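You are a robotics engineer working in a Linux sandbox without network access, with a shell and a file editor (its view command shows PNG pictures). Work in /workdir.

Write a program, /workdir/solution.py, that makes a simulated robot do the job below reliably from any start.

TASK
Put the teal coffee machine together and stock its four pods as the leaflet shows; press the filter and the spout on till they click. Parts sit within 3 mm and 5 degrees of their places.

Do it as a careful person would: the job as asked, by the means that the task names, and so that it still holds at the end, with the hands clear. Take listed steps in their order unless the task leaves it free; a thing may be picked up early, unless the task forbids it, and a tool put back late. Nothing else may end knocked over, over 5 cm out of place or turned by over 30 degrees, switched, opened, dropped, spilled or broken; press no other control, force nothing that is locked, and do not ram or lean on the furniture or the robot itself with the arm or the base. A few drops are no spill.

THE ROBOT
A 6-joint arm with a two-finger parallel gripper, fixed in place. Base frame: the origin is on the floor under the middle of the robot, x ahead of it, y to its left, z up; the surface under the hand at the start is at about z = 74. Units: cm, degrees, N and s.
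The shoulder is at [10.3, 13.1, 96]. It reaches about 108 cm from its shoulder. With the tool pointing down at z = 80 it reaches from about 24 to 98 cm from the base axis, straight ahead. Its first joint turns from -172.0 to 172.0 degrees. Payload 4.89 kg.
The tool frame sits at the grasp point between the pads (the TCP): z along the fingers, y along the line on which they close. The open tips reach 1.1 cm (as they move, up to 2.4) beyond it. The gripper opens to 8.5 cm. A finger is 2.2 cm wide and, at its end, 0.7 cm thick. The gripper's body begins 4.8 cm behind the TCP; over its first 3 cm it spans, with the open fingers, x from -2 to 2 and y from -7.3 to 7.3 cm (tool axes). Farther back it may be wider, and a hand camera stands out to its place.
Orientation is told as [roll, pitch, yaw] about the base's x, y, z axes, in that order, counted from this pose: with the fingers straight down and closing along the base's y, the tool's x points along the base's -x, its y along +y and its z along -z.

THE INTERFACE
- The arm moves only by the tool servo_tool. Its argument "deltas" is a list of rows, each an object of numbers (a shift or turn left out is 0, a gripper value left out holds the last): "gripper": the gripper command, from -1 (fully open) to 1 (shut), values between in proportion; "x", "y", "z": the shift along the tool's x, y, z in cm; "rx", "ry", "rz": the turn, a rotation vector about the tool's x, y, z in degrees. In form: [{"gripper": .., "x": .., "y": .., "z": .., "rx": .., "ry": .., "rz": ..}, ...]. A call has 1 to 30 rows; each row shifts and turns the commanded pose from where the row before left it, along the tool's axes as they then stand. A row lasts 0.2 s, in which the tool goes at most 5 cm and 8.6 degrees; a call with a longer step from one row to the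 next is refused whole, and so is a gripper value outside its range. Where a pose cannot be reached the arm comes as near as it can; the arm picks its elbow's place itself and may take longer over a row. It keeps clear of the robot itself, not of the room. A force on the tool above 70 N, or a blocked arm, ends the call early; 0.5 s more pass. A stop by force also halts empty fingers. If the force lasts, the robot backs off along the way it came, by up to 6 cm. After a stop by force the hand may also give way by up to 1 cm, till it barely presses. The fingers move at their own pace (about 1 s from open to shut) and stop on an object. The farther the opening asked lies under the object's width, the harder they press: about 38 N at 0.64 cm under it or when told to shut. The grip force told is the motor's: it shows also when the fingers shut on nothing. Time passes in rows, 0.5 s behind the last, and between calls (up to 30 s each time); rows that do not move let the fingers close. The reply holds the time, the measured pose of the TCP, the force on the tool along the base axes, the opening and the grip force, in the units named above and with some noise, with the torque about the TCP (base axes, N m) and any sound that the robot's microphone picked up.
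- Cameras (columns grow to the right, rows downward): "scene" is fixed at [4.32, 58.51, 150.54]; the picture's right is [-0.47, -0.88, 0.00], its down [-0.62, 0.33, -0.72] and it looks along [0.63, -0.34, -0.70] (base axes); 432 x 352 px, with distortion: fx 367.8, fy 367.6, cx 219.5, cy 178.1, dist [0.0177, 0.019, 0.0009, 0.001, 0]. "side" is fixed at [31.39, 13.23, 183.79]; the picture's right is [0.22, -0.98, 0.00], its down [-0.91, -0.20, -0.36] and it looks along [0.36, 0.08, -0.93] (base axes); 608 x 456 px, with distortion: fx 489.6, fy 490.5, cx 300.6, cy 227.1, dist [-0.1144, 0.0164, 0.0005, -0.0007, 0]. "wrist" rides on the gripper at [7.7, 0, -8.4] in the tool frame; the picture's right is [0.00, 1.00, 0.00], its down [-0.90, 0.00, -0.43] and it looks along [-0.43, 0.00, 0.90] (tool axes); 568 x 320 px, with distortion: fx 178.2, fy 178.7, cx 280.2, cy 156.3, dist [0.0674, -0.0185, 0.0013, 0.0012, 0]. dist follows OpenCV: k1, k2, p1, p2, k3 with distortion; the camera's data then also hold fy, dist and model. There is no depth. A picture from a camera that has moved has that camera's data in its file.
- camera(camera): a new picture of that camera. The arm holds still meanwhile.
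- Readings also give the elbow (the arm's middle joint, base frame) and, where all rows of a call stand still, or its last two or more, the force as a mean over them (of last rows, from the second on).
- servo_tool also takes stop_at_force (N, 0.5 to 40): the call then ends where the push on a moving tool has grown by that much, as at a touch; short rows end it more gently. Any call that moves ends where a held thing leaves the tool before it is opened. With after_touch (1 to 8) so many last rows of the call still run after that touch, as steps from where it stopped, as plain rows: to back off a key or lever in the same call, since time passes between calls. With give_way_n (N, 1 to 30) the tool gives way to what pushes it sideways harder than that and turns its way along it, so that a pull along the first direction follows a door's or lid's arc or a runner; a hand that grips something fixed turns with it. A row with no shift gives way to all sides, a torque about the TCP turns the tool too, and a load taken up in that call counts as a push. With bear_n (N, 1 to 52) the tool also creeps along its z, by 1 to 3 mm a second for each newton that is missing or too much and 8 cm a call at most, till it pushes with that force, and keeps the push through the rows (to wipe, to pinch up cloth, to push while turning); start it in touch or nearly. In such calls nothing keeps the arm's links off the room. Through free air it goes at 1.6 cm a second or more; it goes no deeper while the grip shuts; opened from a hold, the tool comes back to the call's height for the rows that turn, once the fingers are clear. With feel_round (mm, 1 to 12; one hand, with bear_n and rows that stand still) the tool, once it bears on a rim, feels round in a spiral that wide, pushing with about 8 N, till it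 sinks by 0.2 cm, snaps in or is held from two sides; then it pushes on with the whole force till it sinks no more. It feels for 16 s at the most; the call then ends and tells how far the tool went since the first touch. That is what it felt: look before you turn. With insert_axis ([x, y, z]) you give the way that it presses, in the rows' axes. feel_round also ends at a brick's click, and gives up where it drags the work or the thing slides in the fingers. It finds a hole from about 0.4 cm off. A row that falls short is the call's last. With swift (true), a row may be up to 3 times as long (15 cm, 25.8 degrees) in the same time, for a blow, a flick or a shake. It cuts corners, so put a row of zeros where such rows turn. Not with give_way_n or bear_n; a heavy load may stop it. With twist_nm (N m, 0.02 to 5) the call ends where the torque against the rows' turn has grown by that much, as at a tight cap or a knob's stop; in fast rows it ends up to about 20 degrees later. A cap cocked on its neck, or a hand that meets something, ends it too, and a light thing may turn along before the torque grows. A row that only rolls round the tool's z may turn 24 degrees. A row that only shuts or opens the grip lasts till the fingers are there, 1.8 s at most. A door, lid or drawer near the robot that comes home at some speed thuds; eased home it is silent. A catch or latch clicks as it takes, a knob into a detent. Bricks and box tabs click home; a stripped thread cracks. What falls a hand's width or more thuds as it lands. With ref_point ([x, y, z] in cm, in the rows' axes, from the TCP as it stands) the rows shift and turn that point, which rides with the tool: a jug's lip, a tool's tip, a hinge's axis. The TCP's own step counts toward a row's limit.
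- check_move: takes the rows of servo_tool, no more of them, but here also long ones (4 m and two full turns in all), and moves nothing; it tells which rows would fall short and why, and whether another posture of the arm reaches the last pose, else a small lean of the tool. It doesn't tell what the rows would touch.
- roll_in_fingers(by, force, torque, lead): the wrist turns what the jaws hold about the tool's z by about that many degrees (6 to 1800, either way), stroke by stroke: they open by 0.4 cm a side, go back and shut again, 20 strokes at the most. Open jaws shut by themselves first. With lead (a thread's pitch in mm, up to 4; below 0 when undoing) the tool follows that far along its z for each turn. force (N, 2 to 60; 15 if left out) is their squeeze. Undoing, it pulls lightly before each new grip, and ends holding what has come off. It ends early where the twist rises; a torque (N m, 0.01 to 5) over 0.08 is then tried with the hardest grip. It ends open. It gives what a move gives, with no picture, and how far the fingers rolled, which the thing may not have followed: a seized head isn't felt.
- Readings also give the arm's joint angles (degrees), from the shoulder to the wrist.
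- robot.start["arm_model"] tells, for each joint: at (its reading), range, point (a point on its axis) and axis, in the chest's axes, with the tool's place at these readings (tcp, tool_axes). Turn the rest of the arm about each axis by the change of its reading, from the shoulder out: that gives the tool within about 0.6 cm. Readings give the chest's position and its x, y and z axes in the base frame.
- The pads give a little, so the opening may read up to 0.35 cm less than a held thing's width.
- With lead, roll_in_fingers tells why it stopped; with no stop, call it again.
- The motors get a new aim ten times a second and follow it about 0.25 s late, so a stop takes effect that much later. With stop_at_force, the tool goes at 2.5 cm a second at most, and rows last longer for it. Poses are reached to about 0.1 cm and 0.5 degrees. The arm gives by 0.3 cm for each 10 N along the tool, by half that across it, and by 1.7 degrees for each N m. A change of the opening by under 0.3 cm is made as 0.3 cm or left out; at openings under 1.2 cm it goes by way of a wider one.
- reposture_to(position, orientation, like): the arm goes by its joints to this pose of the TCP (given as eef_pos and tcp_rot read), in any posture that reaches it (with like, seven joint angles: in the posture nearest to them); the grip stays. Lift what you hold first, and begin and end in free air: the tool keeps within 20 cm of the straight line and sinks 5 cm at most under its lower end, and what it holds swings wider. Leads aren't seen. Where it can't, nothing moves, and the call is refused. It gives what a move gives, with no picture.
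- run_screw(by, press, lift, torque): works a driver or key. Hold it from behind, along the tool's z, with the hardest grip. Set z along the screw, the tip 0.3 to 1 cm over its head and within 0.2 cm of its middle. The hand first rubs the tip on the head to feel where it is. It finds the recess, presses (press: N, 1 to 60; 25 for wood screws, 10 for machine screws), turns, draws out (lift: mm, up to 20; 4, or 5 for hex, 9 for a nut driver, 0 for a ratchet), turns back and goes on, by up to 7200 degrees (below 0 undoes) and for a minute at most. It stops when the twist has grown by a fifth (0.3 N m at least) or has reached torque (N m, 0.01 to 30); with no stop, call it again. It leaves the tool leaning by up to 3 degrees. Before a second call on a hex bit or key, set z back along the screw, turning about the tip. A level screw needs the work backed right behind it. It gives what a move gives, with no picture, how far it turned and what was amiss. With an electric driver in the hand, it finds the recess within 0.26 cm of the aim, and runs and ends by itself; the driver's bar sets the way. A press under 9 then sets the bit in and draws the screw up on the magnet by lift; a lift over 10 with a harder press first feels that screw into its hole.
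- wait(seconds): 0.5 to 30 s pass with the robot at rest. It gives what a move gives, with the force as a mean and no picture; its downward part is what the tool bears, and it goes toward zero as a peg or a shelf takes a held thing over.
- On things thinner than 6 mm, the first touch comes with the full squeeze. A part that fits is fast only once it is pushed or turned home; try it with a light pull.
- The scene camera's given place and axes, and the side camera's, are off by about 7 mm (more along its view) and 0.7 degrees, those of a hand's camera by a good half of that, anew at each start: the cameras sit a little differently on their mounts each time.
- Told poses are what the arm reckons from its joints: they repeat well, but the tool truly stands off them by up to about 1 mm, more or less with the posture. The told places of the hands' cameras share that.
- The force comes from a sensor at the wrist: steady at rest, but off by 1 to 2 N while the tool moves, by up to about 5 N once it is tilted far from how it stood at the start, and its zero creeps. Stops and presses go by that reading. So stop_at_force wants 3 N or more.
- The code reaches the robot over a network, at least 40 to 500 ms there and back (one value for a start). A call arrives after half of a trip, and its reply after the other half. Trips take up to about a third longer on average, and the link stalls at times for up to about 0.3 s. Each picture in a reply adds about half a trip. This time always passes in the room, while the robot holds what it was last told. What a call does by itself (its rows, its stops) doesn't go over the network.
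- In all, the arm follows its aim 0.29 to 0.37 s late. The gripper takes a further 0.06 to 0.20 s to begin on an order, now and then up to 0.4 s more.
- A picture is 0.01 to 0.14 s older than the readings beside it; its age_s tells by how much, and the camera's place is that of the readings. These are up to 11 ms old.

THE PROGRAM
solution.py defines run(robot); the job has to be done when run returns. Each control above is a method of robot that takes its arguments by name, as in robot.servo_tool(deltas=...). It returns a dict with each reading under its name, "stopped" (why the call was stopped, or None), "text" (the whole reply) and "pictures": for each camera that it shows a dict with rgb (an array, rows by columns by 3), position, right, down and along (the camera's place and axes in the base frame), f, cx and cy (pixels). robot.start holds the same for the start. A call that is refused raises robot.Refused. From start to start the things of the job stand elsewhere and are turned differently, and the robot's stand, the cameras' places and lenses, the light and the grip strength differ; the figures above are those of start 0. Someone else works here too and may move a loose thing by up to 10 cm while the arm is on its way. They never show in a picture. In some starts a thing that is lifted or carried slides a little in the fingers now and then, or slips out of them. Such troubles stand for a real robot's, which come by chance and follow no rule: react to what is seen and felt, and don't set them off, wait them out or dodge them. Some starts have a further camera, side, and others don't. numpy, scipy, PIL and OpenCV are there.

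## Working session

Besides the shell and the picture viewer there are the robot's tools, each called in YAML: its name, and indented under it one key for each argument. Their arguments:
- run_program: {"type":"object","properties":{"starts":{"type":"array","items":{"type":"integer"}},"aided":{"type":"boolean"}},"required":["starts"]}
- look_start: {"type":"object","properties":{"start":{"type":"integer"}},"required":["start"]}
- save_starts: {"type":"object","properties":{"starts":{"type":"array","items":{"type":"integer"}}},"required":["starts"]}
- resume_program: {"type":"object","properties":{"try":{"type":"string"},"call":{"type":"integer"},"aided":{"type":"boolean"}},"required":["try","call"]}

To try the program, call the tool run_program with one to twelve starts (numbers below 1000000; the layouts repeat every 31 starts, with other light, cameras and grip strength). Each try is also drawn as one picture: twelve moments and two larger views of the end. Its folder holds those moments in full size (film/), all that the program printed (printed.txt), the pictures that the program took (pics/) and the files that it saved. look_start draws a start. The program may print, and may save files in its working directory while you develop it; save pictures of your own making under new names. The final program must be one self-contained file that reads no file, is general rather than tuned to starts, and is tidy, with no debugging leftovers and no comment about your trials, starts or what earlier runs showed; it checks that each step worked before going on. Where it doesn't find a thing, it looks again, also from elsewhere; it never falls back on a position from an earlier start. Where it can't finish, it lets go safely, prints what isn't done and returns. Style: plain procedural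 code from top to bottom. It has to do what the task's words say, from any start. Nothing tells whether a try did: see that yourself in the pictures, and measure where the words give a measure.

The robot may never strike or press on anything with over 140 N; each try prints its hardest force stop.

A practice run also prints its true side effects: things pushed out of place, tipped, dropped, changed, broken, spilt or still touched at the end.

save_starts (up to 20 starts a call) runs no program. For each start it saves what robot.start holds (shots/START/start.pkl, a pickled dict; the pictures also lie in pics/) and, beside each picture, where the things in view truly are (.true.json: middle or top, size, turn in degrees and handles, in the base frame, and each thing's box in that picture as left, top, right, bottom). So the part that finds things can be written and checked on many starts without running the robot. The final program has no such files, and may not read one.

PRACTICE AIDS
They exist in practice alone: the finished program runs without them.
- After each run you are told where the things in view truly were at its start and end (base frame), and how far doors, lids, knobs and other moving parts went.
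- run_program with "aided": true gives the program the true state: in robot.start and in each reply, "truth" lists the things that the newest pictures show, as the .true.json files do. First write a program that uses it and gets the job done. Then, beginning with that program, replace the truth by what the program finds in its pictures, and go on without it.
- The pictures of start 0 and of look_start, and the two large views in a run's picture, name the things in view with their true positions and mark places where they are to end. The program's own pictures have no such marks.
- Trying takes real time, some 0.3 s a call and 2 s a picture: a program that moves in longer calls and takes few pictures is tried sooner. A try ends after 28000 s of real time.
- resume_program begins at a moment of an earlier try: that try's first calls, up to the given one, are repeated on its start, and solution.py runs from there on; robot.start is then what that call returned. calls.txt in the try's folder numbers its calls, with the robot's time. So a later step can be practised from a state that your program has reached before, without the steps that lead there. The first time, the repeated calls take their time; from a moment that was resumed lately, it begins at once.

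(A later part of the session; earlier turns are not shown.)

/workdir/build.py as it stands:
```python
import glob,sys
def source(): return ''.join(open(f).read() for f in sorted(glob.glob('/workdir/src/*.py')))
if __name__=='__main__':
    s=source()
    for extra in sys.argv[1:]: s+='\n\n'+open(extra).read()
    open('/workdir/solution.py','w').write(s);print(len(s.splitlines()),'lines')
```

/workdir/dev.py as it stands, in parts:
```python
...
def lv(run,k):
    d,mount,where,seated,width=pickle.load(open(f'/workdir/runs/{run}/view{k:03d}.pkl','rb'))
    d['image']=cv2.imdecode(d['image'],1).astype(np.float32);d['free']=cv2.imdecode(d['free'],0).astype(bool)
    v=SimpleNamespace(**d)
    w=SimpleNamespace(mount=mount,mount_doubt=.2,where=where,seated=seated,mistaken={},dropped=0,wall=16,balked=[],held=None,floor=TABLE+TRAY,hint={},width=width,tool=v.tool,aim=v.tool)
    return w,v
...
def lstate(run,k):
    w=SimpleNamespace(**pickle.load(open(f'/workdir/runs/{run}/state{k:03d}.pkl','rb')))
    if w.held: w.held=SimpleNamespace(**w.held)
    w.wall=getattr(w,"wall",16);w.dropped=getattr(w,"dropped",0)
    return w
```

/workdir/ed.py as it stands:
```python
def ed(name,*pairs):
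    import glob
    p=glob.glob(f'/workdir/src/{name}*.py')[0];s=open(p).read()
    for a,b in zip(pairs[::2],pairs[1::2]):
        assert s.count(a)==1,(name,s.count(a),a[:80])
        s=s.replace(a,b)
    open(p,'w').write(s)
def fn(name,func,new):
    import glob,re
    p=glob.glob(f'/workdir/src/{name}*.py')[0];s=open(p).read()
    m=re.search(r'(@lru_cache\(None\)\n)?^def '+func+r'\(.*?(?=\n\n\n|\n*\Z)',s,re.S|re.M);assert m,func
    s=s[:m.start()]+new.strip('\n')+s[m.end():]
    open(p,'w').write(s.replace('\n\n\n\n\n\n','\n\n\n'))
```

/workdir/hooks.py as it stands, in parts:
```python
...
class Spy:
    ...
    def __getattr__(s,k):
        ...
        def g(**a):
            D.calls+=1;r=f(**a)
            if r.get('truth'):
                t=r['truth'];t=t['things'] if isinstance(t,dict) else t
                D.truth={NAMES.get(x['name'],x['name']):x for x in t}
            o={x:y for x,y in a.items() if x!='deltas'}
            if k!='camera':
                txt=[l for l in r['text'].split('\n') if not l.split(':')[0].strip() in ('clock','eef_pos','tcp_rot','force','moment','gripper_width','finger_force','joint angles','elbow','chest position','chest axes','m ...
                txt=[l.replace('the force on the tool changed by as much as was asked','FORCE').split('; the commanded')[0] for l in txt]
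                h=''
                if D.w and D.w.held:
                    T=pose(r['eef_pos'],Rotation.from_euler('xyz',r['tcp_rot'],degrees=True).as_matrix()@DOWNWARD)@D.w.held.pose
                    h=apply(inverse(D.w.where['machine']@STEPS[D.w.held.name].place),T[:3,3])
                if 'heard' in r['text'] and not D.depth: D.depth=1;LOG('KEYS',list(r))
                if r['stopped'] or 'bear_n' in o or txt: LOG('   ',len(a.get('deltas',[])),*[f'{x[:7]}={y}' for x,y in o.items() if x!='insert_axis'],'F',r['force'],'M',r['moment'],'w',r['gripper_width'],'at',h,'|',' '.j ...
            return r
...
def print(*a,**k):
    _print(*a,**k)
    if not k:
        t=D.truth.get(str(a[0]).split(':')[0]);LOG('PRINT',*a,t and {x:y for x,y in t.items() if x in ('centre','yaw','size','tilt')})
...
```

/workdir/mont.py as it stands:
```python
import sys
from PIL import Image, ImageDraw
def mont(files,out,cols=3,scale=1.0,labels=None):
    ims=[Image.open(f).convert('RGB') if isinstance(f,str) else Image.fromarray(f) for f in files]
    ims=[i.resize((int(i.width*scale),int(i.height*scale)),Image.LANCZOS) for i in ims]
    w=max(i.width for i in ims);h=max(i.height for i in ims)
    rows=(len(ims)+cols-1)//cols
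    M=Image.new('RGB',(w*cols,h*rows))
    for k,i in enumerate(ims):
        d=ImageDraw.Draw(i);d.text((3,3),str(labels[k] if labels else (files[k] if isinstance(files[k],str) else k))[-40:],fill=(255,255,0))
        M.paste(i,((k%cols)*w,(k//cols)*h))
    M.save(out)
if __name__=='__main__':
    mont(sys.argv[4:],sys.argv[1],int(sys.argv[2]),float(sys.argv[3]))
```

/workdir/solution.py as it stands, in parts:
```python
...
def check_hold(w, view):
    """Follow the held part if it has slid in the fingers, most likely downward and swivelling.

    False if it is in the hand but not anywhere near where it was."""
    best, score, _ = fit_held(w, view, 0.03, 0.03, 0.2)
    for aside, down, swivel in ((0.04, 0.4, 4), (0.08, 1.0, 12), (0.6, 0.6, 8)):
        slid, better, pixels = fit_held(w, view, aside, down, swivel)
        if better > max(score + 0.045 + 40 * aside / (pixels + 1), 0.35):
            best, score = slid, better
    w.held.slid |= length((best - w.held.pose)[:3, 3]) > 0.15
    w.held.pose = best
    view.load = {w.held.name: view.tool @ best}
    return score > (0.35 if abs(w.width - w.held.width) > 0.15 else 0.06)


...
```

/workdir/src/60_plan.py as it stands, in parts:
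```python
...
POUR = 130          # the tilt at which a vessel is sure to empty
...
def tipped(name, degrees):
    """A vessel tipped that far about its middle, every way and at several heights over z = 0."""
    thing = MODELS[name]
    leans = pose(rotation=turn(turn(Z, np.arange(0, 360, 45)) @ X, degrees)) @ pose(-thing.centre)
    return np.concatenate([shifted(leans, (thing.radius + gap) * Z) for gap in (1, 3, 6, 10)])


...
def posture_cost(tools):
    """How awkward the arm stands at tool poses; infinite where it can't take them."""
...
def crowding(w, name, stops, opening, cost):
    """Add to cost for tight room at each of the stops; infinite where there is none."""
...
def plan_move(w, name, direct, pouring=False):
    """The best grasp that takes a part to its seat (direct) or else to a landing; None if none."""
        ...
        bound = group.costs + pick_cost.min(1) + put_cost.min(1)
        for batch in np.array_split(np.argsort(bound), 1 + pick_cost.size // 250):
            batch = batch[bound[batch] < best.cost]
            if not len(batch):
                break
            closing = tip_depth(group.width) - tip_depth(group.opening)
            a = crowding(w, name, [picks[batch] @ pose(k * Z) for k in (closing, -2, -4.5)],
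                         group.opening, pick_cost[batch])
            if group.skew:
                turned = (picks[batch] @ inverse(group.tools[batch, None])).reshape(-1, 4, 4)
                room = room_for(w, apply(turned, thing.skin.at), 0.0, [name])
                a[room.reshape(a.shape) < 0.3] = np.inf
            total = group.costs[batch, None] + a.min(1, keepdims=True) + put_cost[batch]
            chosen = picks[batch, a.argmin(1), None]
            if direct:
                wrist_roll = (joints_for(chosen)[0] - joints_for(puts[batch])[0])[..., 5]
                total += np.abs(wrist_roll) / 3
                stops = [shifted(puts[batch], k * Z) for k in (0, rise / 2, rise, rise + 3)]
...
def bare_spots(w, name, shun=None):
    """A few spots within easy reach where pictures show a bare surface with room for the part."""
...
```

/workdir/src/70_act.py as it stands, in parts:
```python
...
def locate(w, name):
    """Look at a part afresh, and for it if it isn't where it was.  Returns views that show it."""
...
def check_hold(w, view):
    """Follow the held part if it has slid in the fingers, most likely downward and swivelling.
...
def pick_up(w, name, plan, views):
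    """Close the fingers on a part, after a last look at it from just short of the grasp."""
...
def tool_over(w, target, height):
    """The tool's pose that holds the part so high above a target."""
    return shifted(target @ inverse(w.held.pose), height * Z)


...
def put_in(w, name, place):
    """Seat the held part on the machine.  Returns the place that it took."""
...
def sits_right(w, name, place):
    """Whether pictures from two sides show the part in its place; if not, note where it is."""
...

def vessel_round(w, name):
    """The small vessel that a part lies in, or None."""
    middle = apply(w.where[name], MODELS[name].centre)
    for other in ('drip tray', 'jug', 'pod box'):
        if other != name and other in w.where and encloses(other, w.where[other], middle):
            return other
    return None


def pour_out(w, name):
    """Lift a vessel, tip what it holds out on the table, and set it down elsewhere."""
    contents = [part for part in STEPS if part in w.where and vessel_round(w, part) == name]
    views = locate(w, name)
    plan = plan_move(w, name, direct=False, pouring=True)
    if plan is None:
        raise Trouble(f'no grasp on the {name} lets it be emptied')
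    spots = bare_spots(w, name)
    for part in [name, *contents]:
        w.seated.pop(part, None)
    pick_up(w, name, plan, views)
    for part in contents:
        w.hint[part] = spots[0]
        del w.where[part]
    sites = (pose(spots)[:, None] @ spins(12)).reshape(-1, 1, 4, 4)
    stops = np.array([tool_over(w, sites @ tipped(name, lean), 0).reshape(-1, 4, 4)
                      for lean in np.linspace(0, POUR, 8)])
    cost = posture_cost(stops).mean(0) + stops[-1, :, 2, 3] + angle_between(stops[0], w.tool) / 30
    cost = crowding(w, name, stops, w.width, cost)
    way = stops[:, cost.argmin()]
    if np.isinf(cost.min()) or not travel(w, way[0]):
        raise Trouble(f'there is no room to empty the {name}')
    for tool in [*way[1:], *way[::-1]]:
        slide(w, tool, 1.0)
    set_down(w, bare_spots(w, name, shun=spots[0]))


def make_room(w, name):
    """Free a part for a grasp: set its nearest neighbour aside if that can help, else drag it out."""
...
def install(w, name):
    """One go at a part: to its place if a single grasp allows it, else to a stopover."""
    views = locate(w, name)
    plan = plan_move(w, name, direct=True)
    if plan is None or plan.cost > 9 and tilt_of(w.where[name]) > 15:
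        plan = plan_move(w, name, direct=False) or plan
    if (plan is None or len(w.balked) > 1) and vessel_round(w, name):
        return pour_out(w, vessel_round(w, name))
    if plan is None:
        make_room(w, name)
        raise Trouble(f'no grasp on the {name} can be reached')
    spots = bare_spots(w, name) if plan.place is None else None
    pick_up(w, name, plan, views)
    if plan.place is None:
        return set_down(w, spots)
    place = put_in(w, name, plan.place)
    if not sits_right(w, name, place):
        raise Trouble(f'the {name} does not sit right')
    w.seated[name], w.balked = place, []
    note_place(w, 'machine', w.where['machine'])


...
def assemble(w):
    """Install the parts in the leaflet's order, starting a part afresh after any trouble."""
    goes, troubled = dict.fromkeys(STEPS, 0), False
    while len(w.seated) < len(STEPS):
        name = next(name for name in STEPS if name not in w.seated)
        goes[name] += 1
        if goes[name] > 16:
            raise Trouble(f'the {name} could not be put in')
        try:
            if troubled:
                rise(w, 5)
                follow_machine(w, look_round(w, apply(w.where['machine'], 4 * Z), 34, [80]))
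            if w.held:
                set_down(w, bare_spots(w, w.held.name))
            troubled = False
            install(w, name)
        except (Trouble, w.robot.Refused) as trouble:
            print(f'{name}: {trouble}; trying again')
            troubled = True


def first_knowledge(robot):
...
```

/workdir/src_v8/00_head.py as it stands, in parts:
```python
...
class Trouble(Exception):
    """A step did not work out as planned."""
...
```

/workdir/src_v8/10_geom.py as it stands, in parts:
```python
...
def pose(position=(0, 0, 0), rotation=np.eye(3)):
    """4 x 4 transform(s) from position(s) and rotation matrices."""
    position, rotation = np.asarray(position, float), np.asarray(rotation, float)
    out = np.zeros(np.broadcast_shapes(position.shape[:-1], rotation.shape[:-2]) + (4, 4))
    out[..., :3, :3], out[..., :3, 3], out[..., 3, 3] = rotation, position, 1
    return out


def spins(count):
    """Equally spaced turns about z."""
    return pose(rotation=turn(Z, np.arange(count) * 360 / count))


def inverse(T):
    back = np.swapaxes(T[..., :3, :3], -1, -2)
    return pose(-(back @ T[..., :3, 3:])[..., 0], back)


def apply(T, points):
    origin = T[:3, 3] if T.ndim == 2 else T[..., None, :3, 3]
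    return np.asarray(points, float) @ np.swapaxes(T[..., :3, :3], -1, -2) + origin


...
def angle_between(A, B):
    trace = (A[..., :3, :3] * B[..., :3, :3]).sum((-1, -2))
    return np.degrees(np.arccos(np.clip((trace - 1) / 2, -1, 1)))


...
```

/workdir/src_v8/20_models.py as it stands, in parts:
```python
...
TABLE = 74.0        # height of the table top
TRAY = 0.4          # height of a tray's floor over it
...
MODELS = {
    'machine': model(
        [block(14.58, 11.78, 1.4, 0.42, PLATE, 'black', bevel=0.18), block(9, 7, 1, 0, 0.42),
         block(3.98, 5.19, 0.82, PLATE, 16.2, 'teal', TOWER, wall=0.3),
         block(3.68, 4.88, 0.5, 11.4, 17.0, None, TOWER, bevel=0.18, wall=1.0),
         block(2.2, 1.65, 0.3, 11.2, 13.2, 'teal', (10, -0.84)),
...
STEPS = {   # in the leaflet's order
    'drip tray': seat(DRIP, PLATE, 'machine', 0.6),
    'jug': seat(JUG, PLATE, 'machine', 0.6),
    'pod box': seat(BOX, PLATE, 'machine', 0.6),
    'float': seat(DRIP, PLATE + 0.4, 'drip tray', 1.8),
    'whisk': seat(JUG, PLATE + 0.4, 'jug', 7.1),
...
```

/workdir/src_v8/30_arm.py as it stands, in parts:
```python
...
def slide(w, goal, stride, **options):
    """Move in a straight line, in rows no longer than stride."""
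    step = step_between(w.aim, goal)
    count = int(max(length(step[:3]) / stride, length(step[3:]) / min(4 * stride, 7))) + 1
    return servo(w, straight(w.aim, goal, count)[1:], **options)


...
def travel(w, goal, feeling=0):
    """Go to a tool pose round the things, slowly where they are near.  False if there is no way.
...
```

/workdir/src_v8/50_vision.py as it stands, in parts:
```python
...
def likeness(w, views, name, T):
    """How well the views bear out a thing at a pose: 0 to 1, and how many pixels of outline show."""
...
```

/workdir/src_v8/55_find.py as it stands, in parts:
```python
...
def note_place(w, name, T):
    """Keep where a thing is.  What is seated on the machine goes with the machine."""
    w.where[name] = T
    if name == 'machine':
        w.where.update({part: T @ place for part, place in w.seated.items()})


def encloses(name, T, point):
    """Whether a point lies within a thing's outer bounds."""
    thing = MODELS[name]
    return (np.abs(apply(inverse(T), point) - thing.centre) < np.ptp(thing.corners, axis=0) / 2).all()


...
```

```bash
cd /workdir && cat > e93.py <<'EOF'
from ed import *
fn('70','vessel_round','''def finish(w, name, place):
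    """Seat the held part, check it, and count it as done."""
    place = put_in(w, name, place)
    if not sits_right(w, name, place):
        raise Trouble(f'the {name} does not sit right')
    w.seated[name], w.balked = place, []
    note_place(w, 'machine', w.where['machine'])


def vessel_round(w, name):
    """The small vessel on the machine that a part lies in, or None."""
    middle = apply(w.where[name], MODELS[name].centre)
    for other in ('drip tray', 'jug', 'pod box'):
        if other != name and other in w.seated and encloses(other, w.where[other], middle):
            return other
    return None
''')
fn('70','pour_out','''def pour_out(w, name):
    """Lift a vessel off the machine, tip what it holds out on the table, and put it back."""
    contents = [part for part in STEPS if part in w.where and vessel_round(w, part) == name]
    views = locate(w, name)
    plan = plan_move(w, name, direct=False, pouring=True)
    if plan is None:
        raise Trouble(f'no grasp on the {name} lets it be emptied')
    spots = bare_spots(w, name)
    for part in [name, *contents]:
        w.seated.pop(part, None)
    pick_up(w, name, plan, views)
    for part in contents:
        w.hint[part] = spots[0]
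        del w.where[part]
    places = STEPS[name].place @ spins(MODELS[name].turns)
    place = places[angle_between(w.where['machine'] @ places, w.tool @ w.held.pose).argmin()]
    sites = (pose(spots)[:, None] @ spins(12)).reshape(-1, 1, 4, 4)
    stops = np.array([tool_over(w, sites @ tipped(name, lean), 0).reshape(-1, 4, 4)
                      for lean in np.linspace(0, POUR, 8)])
    cost = posture_cost(stops).mean(0) + stops[-1, :, 2, 3] + angle_between(stops[0], w.tool) / 30
    cost = crowding(w, name, stops, w.width, cost)
    way = stops[:, cost.argmin()]
    if np.isinf(cost.min()) or not travel(w, way[0]):
        raise Trouble(f'there is no room to empty the {name}')
    for tool in [*way[1:], *way[::-1]]:
        slide(w, tool, 1.0)
    finish(w, name, place)
''')
ed('70','''    place = put_in(w, name, plan.place)
    if not sits_right(w, name, place):
        raise Trouble(f'the {name} does not sit right')
    w.seated[name], w.balked = place, []
    note_place(w, 'machine', w.where['machine'])
''','''    return finish(w, name, plan.place)
''','''        name = next(name for name in STEPS if name not in w.seated)
        goes[name] += 1
        if goes[name] > 16:
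''','''        name, began = next(name for name in STEPS if name not in w.seated), w.reply['clock']
        if goes[name] >= 18:
''','''            troubled = True
''','''            troubled = True
        goes[name] += 1 + (w.reply['clock'] - began) // 300     # a long search counts for several
''')
EOF
python3 e93.py; sed -i 's/^DROPS=.*/DROPS={457:("float","drip tray",(.3,.3)),458:("float","jug",(.9,.3)),459:("whisk","jug",(.7,.2)),460:("float","drip tray",(-.3,.25)),461:("whisk","jug",(-.5,.5)),462:("float","pod box",(.5,1))}/' hooks_drop.py
sed -i 's/            D.calls+=1;r=f(\*\*a)/            D.calls+=1;assert D.calls<int(open("\/workdir\/cap.txt").read());r=f(**a)/' hooks.py; echo 520 > cap.txt
python3 build.py hooks.py hooks_drop.py; sed -n '/^def install/,/^def look_over/p' src/70_act.py
```

```text
2133 lines
def install(w, name):
    """One go at a part: to its place if a single grasp allows it, else to a stopover."""
    views = locate(w, name)
    plan = plan_move(w, name, direct=True)
    if plan is None or plan.cost > 9 and tilt_of(w.where[name]) > 15:
        plan = plan_move(w, name, direct=False) or plan
    if (plan is None or len(w.balked) > 1) and vessel_round(w, name):
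        return pour_out(w, vessel_round(w, name))
    if plan is None:
        make_room(w, name)
        raise Trouble(f'no grasp on the {name} can be reached')
    spots = bare_spots(w, name) if plan.place is None else None
    pick_up(w, name, plan, views)
    if plan.place is None:
        return set_down(w, spots)
    return finish(w, name, plan.place)


def look_over(w):
```

run_program:
  starts: [457,458,459,460,461,462]
  aided: true

```text
start 457: the program ran to its end; ended at 705 s after 279 calls; force stops 0; side effects: none; picture: runs/029_start457/film.png
truly, at the start (base frame, cm): teal coffee machine middle [69.5, 22.2, 82.5], turned -46.0 degrees; drip tray middle [42.7, 33.9, 75.5], turned -146.0 degrees; red float middle [38.8, 44.0, 75.8], turned -136.0 degrees; cup grid middle [31.9, 44.6, 75.2], turned -46.0 degrees; grey pod box middle [46.0, 58.8, 78.4], turned -46.0 degrees; grey box lid middle [50.1, 50.4, 75.5], turned 139.0 degrees; frother jug middle [38.8, 51.9, 78.1], turned -46.0 degrees; frother whisk middle [45.3, 42.2, 77.5], turned -131.0 degrees; round frother lid middle [58.0, 47.0, 75.6], turned -46.0 degrees; clear water tank middle [104.3, 0.4, 81.4], turned -45.0 degrees; black tank lid middle [95.5, -8.5, 75.5], turned -45.0 degrees; brew unit middle [92.6, 12.7, 77.7], turned -45.0 degrees; teal machine hood middle [85.8, 2.3, 76.9], turned -45.0 degrees; gold coffee pod middle [85.4, -10.8, 75.8], turned -45.0 degrees; purple coffee pod middle [93.1, -1.5, 75.8], turned 27.0 degrees; green coffee pod middle [89.7, -15.1, 75.8], turned -45.0 degrees
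truly, at the end (base frame, cm): teal coffee machine middle [69.5, 22.2, 82.5], turned -46.0 degrees; drip tray middle [71.5, 10.3, 77.3], turned 134.0 degrees; red float middle [71.5, 10.3, 78.0], turned 45.0 degrees; cup grid middle [31.9, 44.6, 75.2], turned -46.0 degrees; grey pod box middle [66.9, 33.9, 80.2], turned -46.0 degrees; grey box lid middle [50.1, 50.4, 75.5], turned 139.0 degrees; frother jug middle [65.4, 17.6, 79.9], turned -91.0 degrees; frother whisk middle [65.5, 17.6, 79.7], turned -162.0 degrees; round frother lid middle [58.0, 47.0, 75.6], turned -46.0 degrees; clear water tank middle [104.3, 0.4, 81.4], turned -45.0 degrees; black tank lid middle [95.5, -8.5, 75.5], turned -45.0 degrees; brew unit middle [92.6, 12.7, 77.7], turned -45.0 degrees; teal machine hood middle [85.8, 2.3, 76.9], turned -45.0 degrees; gold coffee pod middle [85.4, -10.8, 75.8], turned -45.0 degrees; purple coffee pod middle [93.1, -1.5, 75.8], turned 27.0 degrees; green coffee pod middle [89.7, -15.1, 75.8], turned -45.0 degrees
float: the float was dropped for a test; trying again
The machine is put together and stocked.

start 458: the program ran to its end; ended at 1111 s after 404 calls; force stops 0; side effects: none; picture: runs/029_start458/film.png
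truly, at the start (base frame, cm): teal coffee machine middle [63.1, -11.7, 82.5], turned 180.0 degrees; drip tray middle [55.1, 18.0, 75.5], turned -157.0 degrees; red float middle [47.7, 23.4, 75.4], turned -174.0 degrees; cup grid middle [54.5, 30.0, 75.2], turned -90.0 degrees; grey pod box middle [74.5, 30.5, 78.4], turned -90.0 degrees; grey box lid middle [74.5, 22.0, 75.5], turned -90.0 degrees; frother jug middle [64.5, 30.5, 78.1], turned -90.0 degrees; frother whisk middle [62.9, 20.7, 77.5], turned -168.0 degrees; round frother lid middle [75.0, 13.7, 75.6], turned -90.0 degrees; clear water tank middle [73.8, -45.4, 81.4], turned -146.0 degrees; black tank lid middle [63.7, -48.1, 75.6], turned -8.0 degrees; brew unit middle [74.5, -31.5, 77.7], turned -90.0 degrees; teal machine hood middle [62.3, -34.0, 76.9], turned -90.0 degrees; gold coffee pod middle [52.7, -43.0, 75.8], turned -90.0 degrees; purple coffee pod middle [51.5, -32.8, 75.8], turned 17.0 degrees; green coffee pod middle [52.7, -49.1, 75.8], turned -90.0 degrees
truly, at the end (base frame, cm): teal coffee machine middle [63.1, -11.7, 82.5], turned 180.0 degrees; drip tray middle [53.2, -4.9, 77.3], turned 180.0 degrees; red float middle [53.2, -4.9, 78.0], turned -27.0 degrees; cup grid middle [54.5, 30.0, 75.2], turned -90.0 degrees; grey pod box middle [73.2, -17.9, 80.2], turned 180.0 degrees; grey box lid middle [74.5, 22.0, 75.5], turned -90.0 degrees; frother jug middle [62.5, -5.5, 79.9], turned -119.0 degrees; frother whisk middle [62.6, -5.6, 79.7], turned 152.0 degrees; round frother lid middle [75.0, 13.7, 75.6], turned -90.0 degrees; clear water tank middle [73.8, -45.4, 81.4], turned -146.0 degrees; black tank lid middle [63.7, -48.1, 75.6], turned -8.0 degrees; brew unit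 middle [74.5, -31.5, 77.7], turned -90.0 degrees; teal machine hood middle [62.3, -34.0, 76.9], turned -90.0 degrees; gold coffee pod middle [52.7, -43.0, 75.8], turned -90.0 degrees; purple coffee pod middle [51.5, -32.8, 75.8], turned 17.0 degrees; green coffee pod middle [52.7, -49.1, 75.8], turned -90.0 degrees
float: the float was dropped for a test; trying again
float: the float was not found; trying again
whisk: the whisk is no longer where it was; trying again
The machine is put together and stocked.

start 459: the program ran to its end; ended at 1714 s after 519 calls; force stops 0; side effects: none; picture: runs/029_start459/film.png
truly, at the start (base frame, cm): teal coffee machine middle [69.7, 29.0, 82.5], turned -38.0 degrees; drip tray middle [42.6, 40.0, 75.5], turned 41.0 degrees; red float middle [55.8, 59.8, 75.8], turned -35.0 degrees; cup grid middle [35.0, 49.1, 75.2], turned -45.0 degrees; grey pod box middle [48.8, 63.6, 78.4], turned -45.0 degrees; grey box lid middle [51.2, 54.6, 75.5], turned -51.0 degrees; frother jug middle [41.7, 56.6, 78.1], turned -45.0 degrees; frother whisk middle [45.3, 48.5, 77.5], turned 88.0 degrees; round frother lid middle [61.0, 52.1, 75.6], turned -45.0 degrees; clear water tank middle [105.9, 5.0, 81.4], turned -40.0 degrees; black tank lid middle [95.1, -2.7, 75.5], turned 76.0 degrees; brew unit middle [93.3, 16.4, 77.7], turned -40.0 degrees; teal machine hood middle [87.3, 5.5, 76.9], turned -40.0 degrees; gold coffee pod middle [88.0, -7.7, 75.8], turned -40.0 degrees; purple coffee pod middle [78.7, 0.2, 75.8], turned -40.0 degrees; green coffee pod middle [92.5, -13.4, 75.8], turned 12.0 degrees
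truly, at the end (base frame, cm): teal coffee machine middle [69.7, 29.0, 82.5], turned -38.0 degrees; drip tray middle [73.4, 17.5, 77.3], turned -38.0 degrees; red float middle [73.5, 17.5, 78.0], turned -27.0 degrees; cup grid middle [35.0, 49.1, 75.2], turned -45.0 degrees; grey pod box middle [65.5, 40.1, 80.2], turned -38.0 degrees; grey box lid middle [51.2, 54.6, 75.5], turned -51.0 degrees; frother jug middle [67.8, -14.0, 77.7], turned -80.0 degrees; frother whisk middle [68.0, -15.4, 78.9], turned 55.0 degrees; round frother lid middle [61.0, 52.1, 75.6], turned -45.0 degrees; clear water tank middle [105.9, 5.0, 81.4], turned -40.0 degrees; black tank lid middle [95.1, -2.7, 75.5], turned 76.0 degrees; brew unit middle [93.3, 16.4, 77.7], turned -40.0 degrees; teal machine hood middle [87.3, 5.5, 76.9], turned -40.0 degrees; gold coffee pod middle [88.0, -7.7, 75.8], turned -40.0 degrees; purple coffee pod middle [78.7, 0.2, 75.8], turned -40.0 degrees; green coffee pod middle [92.5, -13.4, 75.8], turned 12.0 degrees
whisk: the whisk was dropped for a test; trying again
whisk: the whisk does not go in; trying again
CRASH

start 460: the program ran to its end; ended at 436 s after 165 calls; force stops 0; side effects: none; picture: runs/029_start460/film.png
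truly, at the start (base frame, cm): teal coffee machine middle [65.6, 24.5, 82.5], turned -40.0 degrees; drip tray middle [40.8, 36.6, 75.5], turned -44.0 degrees; red float middle [31.6, 39.3, 75.8], turned 79.0 degrees; cup grid middle [35.8, 43.5, 75.2], turned 47.0 degrees; grey pod box middle [42.6, 62.7, 78.4], turned -44.0 degrees; grey box lid middle [48.7, 56.8, 75.5], turned -44.0 degrees; frother jug middle [35.7, 55.5, 78.1], turned -44.0 degrees; frother whisk middle [40.2, 48.8, 77.5], turned -106.0 degrees; round frother lid middle [55.0, 51.4, 75.6], turned -44.0 degrees; clear water tank middle [100.8, 3.9, 81.4], turned -45.0 degrees; black tank lid middle [91.9, -4.9, 75.5], turned -45.0 degrees; brew unit middle [89.0, 13.6, 77.7], turned -48.0 degrees; teal machine hood middle [82.2, 5.9, 76.9], turned -45.0 degrees; gold coffee pod middle [89.5, -16.9, 75.4], turned -174.0 degrees; purple coffee pod middle [73.2, 1.3, 75.8], turned -45.0 degrees; green coffee pod middle [108.0, 2.0, 75.4], turned 44.0 degrees
truly, at the end (base frame, cm): teal coffee machine middle [65.6, 24.5, 82.5], turned -40.0 degrees; drip tray middle [69.0, 12.9, 77.3], turned -39.0 degrees; red float middle [69.0, 12.9, 78.0], turned 60.0 degrees; cup grid middle [35.8, 43.5, 75.2], turned 47.0 degrees; grey pod box middle [61.7, 35.7, 80.2], turned -39.0 degrees; grey box lid middle [48.7, 56.8, 75.5], turned -44.0 degrees; frother jug middle [62.0, 19.3, 79.9], turned -85.0 degrees; frother whisk middle [62.1, 19.4, 79.7], turned -146.0 degrees; round frother lid middle [55.0, 51.4, 75.6], turned -44.0 degrees; clear water tank middle [100.8, 3.9, 81.4], turned -45.0 degrees; black tank lid middle [91.9, -4.9, 75.5], turned -45.0 degrees; brew unit middle [89.0, 13.6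, 77.7], turned -48.0 degrees; teal machine hood middle [82.2, 5.9, 76.9], turned -45.0 degrees; gold coffee pod middle [89.5, -16.9, 75.4], turned -174.0 degrees; purple coffee pod middle [73.2, 1.3, 75.8], turned -45.0 degrees; green coffee pod middle [108.0, 2.0, 75.4], turned 44.0 degrees
float: the float was dropped for a test; trying again
The machine is put together and stocked.

start 461: the program ran to its end; ended at 1429 s after 519 calls; force stops 0; side effects: none; picture: runs/029_start461/film.png
truly, at the start (base frame, cm): teal coffee machine middle [54.8, -36.0, 82.5], turned -171.0 degrees; drip tray middle [46.5, -9.4, 75.5], turned -95.0 degrees; red float middle [57.6, 1.3, 75.8], turned 162.0 degrees; cup grid middle [47.9, 6.9, 75.2], turned -95.0 degrees; grey pod box middle [67.9, 5.6, 78.4], turned -95.0 degrees; grey box lid middle [67.1, -2.8, 75.5], turned -95.0 degrees; frother jug middle [57.9, 6.5, 78.1], turned -95.0 degrees; frother whisk middle [50.8, -0.4, 77.5], turned -124.0 degrees; round frother lid middle [66.9, -11.2, 75.6], turned -95.0 degrees; clear water tank middle [69.0, -73.5, 81.4], turned -90.0 degrees; black tank lid middle [57.0, -69.2, 75.5], turned 89.0 degrees; brew unit middle [69.5, -56.5, 77.7], turned -90.0 degrees; teal machine hood middle [57.3, -59.0, 76.9], turned -90.0 degrees; gold coffee pod middle [61.0, -75.6, 75.8], turned 178.0 degrees; purple coffee pod middle [47.7, -55.9, 75.8], turned -90.0 degrees; green coffee pod middle [47.7, -74.1, 75.8], turned -90.0 degrees
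truly, at the end (base frame, cm): teal coffee machine middle [54.7, -35.9, 82.5], turned -171.0 degrees; drip tray middle [43.7, -30.8, 77.3], turned -170.0 degrees; red float middle [43.6, -30.9, 78.0], turned 111.0 degrees; cup grid middle [47.9, 6.9, 75.2], turned -95.0 degrees; grey pod box middle [65.7, -40.3, 80.2], turned -171.0 degrees; grey box lid middle [67.1, -2.8, 75.5], turned -95.0 degrees; frother jug middle [53.2, -29.8, 79.9], turned -130.0 degrees; frother whisk middle [32.7, -70.9, 77.1], turned -127.0 degrees; round frother lid middle [66.9, -11.2, 75.6], turned -95.0 degrees; clear water tank middle [69.0, -73.5, 81.4], turned -90.0 degrees; black tank lid middle [57.0, -69.2, 75.5], turned 89.0 degrees; brew unit middle [69.5, -56.5, 77.7], turned -90.0 degrees; teal machine hood middle [57.3, -59.0, 76.9], turned -90.0 degrees; gold coffee pod middle [61.0, -75.6, 75.8], turned 178.0 degrees; purple coffee pod middle [47.7, -55.9, 75.8], turned -90.0 degrees; green coffee pod middle [47.7, -74.1, 75.8], turned -90.0 degrees
whisk: the whisk was dropped for a test; trying again
CRASH

start 462: the program ran to its end; ended at 1487 s after 519 calls; force stops 0; side effects: none; picture: runs/029_start462/film.png
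truly, at the start (base frame, cm): teal coffee machine middle [54.9, -39.9, 82.5], turned -168.0 degrees; drip tray middle [47.8, -16.9, 75.5], turned -89.0 degrees; red float middle [69.1, 6.1, 75.4], turned -162.0 degrees; cup grid middle [46.2, -4.4, 75.2], turned -8.0 degrees; grey pod box middle [67.5, 0.3, 78.4], turned -89.0 degrees; grey box lid middle [67.7, -8.2, 75.5], turned -89.0 degrees; frother jug middle [57.6, -3.2, 78.1], turned -179.0 degrees; frother whisk middle [58.0, -11.9, 77.5], turned -88.0 degrees; round frother lid middle [68.3, -16.5, 75.6], turned -89.0 degrees; clear water tank middle [69.3, -76.1, 81.4], turned 65.0 degrees; black tank lid middle [56.9, -79.0, 75.5], turned -93.0 degrees; brew unit middle [70.8, -62.7, 77.7], turned -93.0 degrees; teal machine hood middle [58.5, -64.6, 76.9], turned -93.0 degrees; gold coffee pod middle [47.5, -74.1, 75.8], turned 81.0 degrees; purple coffee pod middle [49.2, -59.8, 75.8], turned -125.0 degrees; green coffee pod middle [48.8, -80.2, 75.8], turned -93.0 degrees
truly, at the end (base frame, cm): teal coffee machine middle [54.9, -39.9, 82.5], turned -168.0 degrees; drip tray middle [43.6, -35.3, 77.3], turned -168.0 degrees; red float middle [66.4, -45.0, 78.0], turned -132.0 degrees; cup grid middle [46.2, -4.4, 75.2], turned -8.0 degrees; grey pod box middle [66.2, -43.9, 80.2], turned -168.0 degrees; grey box lid middle [67.7, -8.2, 75.5], turned -89.0 degrees; frother jug middle [53.1, -33.9, 79.9], turned 148.0 degrees; frother whisk middle [58.0, -11.9, 77.5], turned -88.0 degrees; round frother lid middle [68.3, -16.5, 75.6], turned -89.0 degrees; clear water tank middle [69.3, -76.1, 81.4], turned 65.0 degrees; black tank lid middle [56.9, -79.0, 75.5], turned -93.0 degrees; brew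 unit middle [70.8, -62.7, 77.7], turned -93.0 degrees; teal machine hood middle [58.5, -64.6, 76.9], turned -93.0 degrees; gold coffee pod middle [47.5, -74.1, 75.8], turned 81.0 degrees; purple coffee pod middle [49.2, -59.8, 75.8], turned -125.0 degrees; green coffee pod middle [48.8, -80.2, 75.8], turned -93.0 degrees
float: the float was dropped for a test; trying again
float: the float was not found; trying again
float: the float was not found; trying again
float: the float was not found; trying again
float: the float was not found; trying again
CRASH
```

```bash
cd /workdir; for s in 459 461; do echo "## $s"; grep -A200 "dropped for a test" runs/029_start$s/log.txt | grep -v -E "machine True|confirm True|^  |^Trace|^Asser|hold \[" | sed "s/'size.*//" | cut -c1-175 | head -30; done; for s in 458 462; do echo "## $s"; grep -A200 "dropped for a test" runs/029_start$s/log.txt | grep -E "search|wedged|PRINT|pour" | sed "s/'size.*//" | cut -c1-175 | head -9; done
```

```text
## 459
[133] PRINT whisk: the whisk was dropped for a test; trying again {'centre': [66.3, 22.4, 81.1], 
[136] ===== whisk clock 380.1 real 438
[138]   confirm False [  0.12 112.43] moved [0. 0. 0.] z 76.66 err [-0.04  1.38 -1.34]
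[140]   confirm False [ 0.17 55.75] moved [0. 0. 0.] z 76.66 err [-0.04  1.38 -1.34]
[140]   search whisk [66.26 23.78 79.76] {}
[165]   wedged whisk [(0.02, [66.2, 22.7, 79.5], 12), (0.14, [66.3, 22.4, 81.1], 14), (0.07, [66.4, 22.0, 81.0], 5)] cpu 28
[423]   search -> whisk True [66.15 23.2  78.07] tilt 15.0 [  0.55 306.46]
[431]   study [  0.4  367.94] dark 0.0 up [-0.03  0.23  0.97 78.12] turned 1.0
[431]   plan {'direct': True} cost 5.2 width 1.3 skew 0 tcp [0.   0.   7.57] pick tilt 14 put tilt 0 cpu 1.3
[439]   picked w 1.6 held-plan [-0.07  0.14  0.12 -0.24 -0.05 -0.12] err [ 0.02 -0.07  0.  ]
[444]     14 stop_at=5 F [0.9, -1.5, 1.6] M [-0.1, -0.12, 0.0] w 1.57 at [ 0.19 -0.18  2.19] | stopped in row 14: FORCE
[445]     28 stop_at=12 F [0.1, -2.2, 1.9] M [-0.05, -0.05, 0.0] w 1.57 at [ 0.21 -0.23  2.17] | stopped in row 9: FORCE
[446]     5 bear_n=10 feel_ro=4 F [-0.6, -2.5, 5.7] M [-0.16, 0.05, -0.01] w 1.57 at [0.36 0.13 2.18] | the tool went since the first touch: [0.4, 0.15, 0.0]
[453]     14 stop_at=5 F [0.3, -1.8, 0.8] M [-0.12, -0.03, 0.02] w 1.57 at [ 0.14 -0.1   2.24] | stopped in row 14: FORCE
[454]     27 stop_at=12 F [0.9, -1.7, 1.4] M [-0.17, -0.13, 0.02] w 1.57 at [ 0.21 -0.11  2.2 ] | stopped in row 9: FORCE
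[455]     5 bear_n=10 feel_ro=4 F [-0.7, -4.2, 8.4] M [-0.19, 0.06, -0.03] w 1.6 at [0.36 0.18 2.1 ] | the tool went since the first touch: [0.27, 0.06, -0.08]
[462]     14 stop_at=5 F [0.4, -1.2, 1.8] M [-0.15, -0.13, 0.02] w 1.57 at [ 0.22 -0.06  2.2 ] | stopped in row 14: FORCE
[463]     27 stop_at=12 F [0.6, -1.3, 2.5] M [-0.13, -0.14, 0.0] w 1.57 at [ 0.28 -0.18  2.13] | stopped in row 9: FORCE
[464]     5 bear_n=10 feel_ro=4 F [-1.0, -3.8, 7.7] M [-0.27, 0.08, -0.03] w 1.6 at [0.23 0.2  2.18] | the tool went since the first touch: [0.26, 0.34, 0.03]
[466] PRINT whisk: the whisk does not go in; trying again {'centre': [66.5, 23.9, 88.5], 
[478]     27 stop_at=4 F [0.1, 0.0, 0.4] M [-0.03, 0.06, 0.0] w 1.57 at [ 25.04 -29.08  -0.26] | stopped in row 4: FORCE
[478]   let go at [ 25.04 -29.08  -0.26] tilt 0.4 F [0.1, 0.0, 0.4]
[480] ===== whisk clock 1585.4 real 1857
[482]   confirm False [  0.13 171.55] moved [0. 0. 0.] z 76.44 err [-0.04  0.82  0.64]
[484]   confirm False [  0.05 195.36] moved [0. 0. 0.] z 76.44 err [-0.04  0.82  0.64]
[484]   search whisk [ 67.96 -14.58  79.54] {}
[509]   wedged whisk [(-0.01, [68.9, -15.4, 76.9], 15), (0.03, [75.8, -2.7, 74.5], 90), (0.02, [66.2, -13.3, 78.0], 161)] cpu 21
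[520] Traceback (most recent call last):

[520] END ['drip tray', 'jug', 'pod box', 'float'] real 2006 cpu 251
## 461
[130] PRINT whisk: the whisk was dropped for a test; trying again {'centre': [53.2, -29.9, 79.7], 
[133] ===== whisk clock 344.3 real 413
[135]   plan {'direct': True} None
[135]   plan {'direct': False} None
[135]   pouring jug
[137]   plan {'direct': False, 'pouring': True} cost 15.5 width 5.8 skew 0 tcp [ 0.   -0.95  3.69] pick tilt 53 put tilt False cpu 0.1
[153]   picked w 5.77 held-plan [-0.09  0.02  0.03 -0.18 -0.17 -0.12] err [0.03 0.13 0.01]
[175]     15 stop_at=5 F [-0.2, 0.9, -1.4] M [0.09, 0.07, -0.07] w 5.77 at [-0.03  0.05  0.52] | stopped in row 10: FORCE
[177]     20 stop_at=12 F [0.7, 0.1, 2.1] M [0.18, 0.11, -0.08] w 5.77 at [-0.05 -0.03  0.33] | stopped in row 11: FORCE
[178]     5 bear_n=10 feel_ro=4 F [-5.9, 4.1, 8.3] M [0.05, -0.05, -0.11] w 5.77 at [ 0.1  -0.13  0.36] | the tool went since the first touch: [-0.16, 0.12, -0.01]
[184]     16 stop_at=5 F [0.2, -0.6, 0.8] M [0.1, 0.01, -0.01] w 5.77 at [ 0.04 -0.06  0.16] | stopped in row 15: FORCE
[186]     13 stop_at=12 F [0.2, -0.1, 1.3] M [0.0, 0.05, 0.0] w 5.77 at [0.05 0.01 0.06] | stopped in row 7: FORCE
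[187]     5 bear_n=10 feel_ro=4 F [-1.3, -0.8, 1.3] M [0.05, 0.05, -0.06] w 5.77 at [-0.03 -0.12  0.07] | the tool went since the first touch: [0.08, 0.13, 0.02] stopped in ro
[187]   let go at [-0.03 -0.12  0.07] tilt 0.9 F [-1.3, -0.8, 1.3]
[192]   sits True seen [-0.09 -0.08  0.02 -0.22  0.24 -0.18] TRUE off seat [-0.01  0.02  0.03]
[192]   poured jug {'name': 'red float', 'centre': [43.6, -30.9, 78.0], 
[192] ===== whisk clock 502.9 real 700
[192]   search whisk [ 29.68 -55.17  74.  ] {}
[211]   wedged whisk [(0.19, [31.8, -60.3, 75.2], 95), (0.3, [32.6, -60.6, 75.2], 101), (0.31, [32.6, -60.6, 75.2], 101)] cpu 21
[405]   search -> whisk True [ 35.37 -61.89  75.8 ] tilt 102.0 [  0.62 504.05]
[414]   study [  0.6  947.25] dark 0.0 up [ 0.02  0.98 -0.2  75.79] turned 0.0
[414]   plan {'direct': True} None
[414]   plan {'direct': False} cost 7.4 width 1.3 skew 0 tcp [ 0.   -1.94  3.45] pick tilt 34 put tilt False cpu 0.2
[428]   picked w 1.35 held-plan [-0.05  0.02 -0.04  0.11 -0.4  -0.22] 
[431]     28 stop_at=4 F [0.9, -0.2, 0.5] M [0.0, 0.03, -0.1] w 1.35 at [27.66 37.54 -1.64] | stopped in row 25: FORCE
[431]   let go at [27.66 37.54 -1.64] tilt 30.2 F [0.9, -0.2, 0.5]
[433] ===== whisk clock 1194.0 real 1455
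[435]   confirm False [  0.1  202.07] moved [0. 0. 0.] z 74.94 
[437]   confirm False [  0.15 169.12] moved [0. 0. 0.] z 74.94 
[437]   search whisk [ 30.59 -72.08  77.62] {}
## 458
[106] PRINT float: the float was dropped for a test; trying again {'centre': [64.0, -4.6, 78.0], 
[109]   search float [63.44 -4.06 88.63] {}
[128]   wedged float [(-0.02, [74.5, -15.6, 77.5], 62), (-0.02, [63.6, -4.3, 77.5], 138), (-0.02, [74.0, -15.1, 79.0], 116)] cpu 25
[199]   search -> float False [0. 0. 0.] tilt 0.0 None
[199] PRINT float: the float was not found; trying again {'centre': [64.0, -4.6, 78.0], 
[202]   search float [63.44 -4.06 88.63] {}
[215]   wedged float [(-0.03, [64.1, -4.7, 77.9], 177), (-0.04, [64.1, -4.7, 77.4], 162), (-0.03, [62.8, -8.6, 78.8], 170)] cpu 28
[224]   search -> float True [64.1  -4.65 79.09] tilt 180.0 [ 0.78 59.53]
[232]   pouring jug
## 462
[110] PRINT float: the float was dropped for a test; trying again {'centre': [66.4, -45.0, 78.0], 
[113]   search float [ 65.92 -44.2   89.08] {}
[126]   wedged float [(-0.05, [54.6, -35.1, 79.8], 76), (-0.1, [55.3, -35.4, 79.6], 177), (-0.15, [55.3, -35.6, 79.1], 162)] cpu 24
[214]   search -> float False [0. 0. 0.] tilt 0.0 None
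[214] PRINT float: the float was not found; trying again {'centre': [66.4, -45.0, 78.0], 
[217]   search float [ 65.92 -44.2   89.08] {}
[230]   wedged float [(-0.03, [54.2, -34.4, 79.2], 49), (-0.02, [54.3, -34.9, 78.7], 120), (-0.02, [54.5, -34.7, 77.7], 21)] cpu 21
[312]   search -> float False [0. 0. 0.] tilt 0.0 None
[312] PRINT float: the float was not found; trying again {'centre': [66.4, -45.0, 78.0], 
```

```bash
cd /workdir && cat > e95.py <<'EOF'
exec(open('dev.py').read())
import re
out={}
for d in sorted(glob.glob('runs/025_start*'))[int(sys.argv[2])::2]:
    run=d[5:]
    for m in re.finditer(r'\[(\d+)\] ===== (.*) clock',open(d+'/log.txt').read()):
        w=lstate(run,int(m[1]));name=m[2]
        if name not in w.where or w.held: continue
        w.dropped=0;w.floor=np.clip(apply(w.where[name],MODELS[name].corners)[:,2].min(),TABLE,TABLE+TRAY)
        t=time.process_time();p=plan_move(w,name,True) or plan_move(w,name,False)
        out[run,m[1],name]=(p and round(p.cost,3),time.process_time()-t)
pickle.dump(out,open(f'plans_{sys.argv[1]}{sys.argv[2]}.pkl','wb'))
EOF
export OMP_NUM_THREADS=1; (python3 e95.py a 0 & python3 e95.py a 1; wait)
cat > e93.py <<'EOF'
from ed import *
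ed('60','''            if group.skew:
''','''            a[np.isinf(crowding(w, name, [picks[batch]], group.width, a))] = np.inf     # it would pinch more
            if group.skew:
''')
EOF
python3 e93.py; (python3 e95.py b 0 & python3 e95.py b 1; wait)
python3 - <<'EOF'
import pickle
A={};B={}
for k in '01': A.update(pickle.load(open(f'/workdir/plans_a{k}.pkl','rb')));B.update(pickle.load(open(f'/workdir/plans_b{k}.pkl','rb')))
print(len(A),sum(v[1] for v in A.values()),sum(v[1] for v in B.values()))
for k in A:
    if A[k][0]!=B[k][0]: print(k,A[k][0],B[k][0])
EOF
```

```text
223 118.60826119600004 131.48721202700003
```

```bash
cd /workdir && cat > e96.py <<'EOF'
exec(open('dev.py').read())
from PIL import Image
w,v=lv('028_start443',112)
held=inverse(v.tool)@v.load['float']
for label,width in (('normal',1.56),('failed',1.36),('failed, same width',1.56)):
    w,v=lv('028_start443',112)
    if label!='normal': v.image=cv2.GaussianBlur(np.array(Image.open('runs/026_start443/pics/138_wrist.png').convert('RGB')).astype(np.float32),(0,0),.5)
    w.held=SimpleNamespace(name='float',width=1.56,pose=held,slid=False);w.width=width
    print(label,check_hold(w,v),likeness(w,[v],'float',v.tool@w.held.pose),(w.held.pose-held)[:3,3])
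EOF
OMP_NUM_THREADS=1 python3 e96.py; awk 'length>110{print FILENAME": "FNR}' src/*.py
```

```text
normal True (np.float64(0.7560475572364426), np.float64(30.351097504438748)) [-0. -0. -0.]
failed False (np.float64(0.011799425970526826), np.float64(30.345409558139256)) [ 0. -0.  0.]
failed, same width False (np.float64(0.011799425970526826), np.float64(30.345409558139256)) [ 0. -0.  0.]
```

```bash
cd /workdir && cat > e93.py <<'EOF'
from ed import *
ed('70','    return score > (0.35 if abs(w.width - w.held.width) > 0.15 else 0.06)\n','    return score > 0.35 or abs(w.width - w.held.width) < 0.15\n',
'    False if it is in the hand but not anywhere near where it was."""','    False if the opening has changed and the part shows nowhere near where it was."""')
EOF
python3 e93.py; OMP_NUM_THREADS=1 python3 e96.py; rm -f subset.txt resume.pkl; echo 1500 > cap.txt; python3 build.py; cp solution.py final_v2.py; cp -r src src_v9; grep -c -E "open\(|pickle|truth" solution.py
```

```text
normal True (np.float64(0.7560475572364426), np.float64(30.351097504438748)) [-0. -0. -0.]
failed False (np.float64(0.011799425970526826), np.float64(30.345409558139256)) [ 0. -0.  0.]
failed, same width True (np.float64(0.011799425970526826), np.float64(30.345409558139256)) [ 0. -0.  0.]
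2010 lines
0
```

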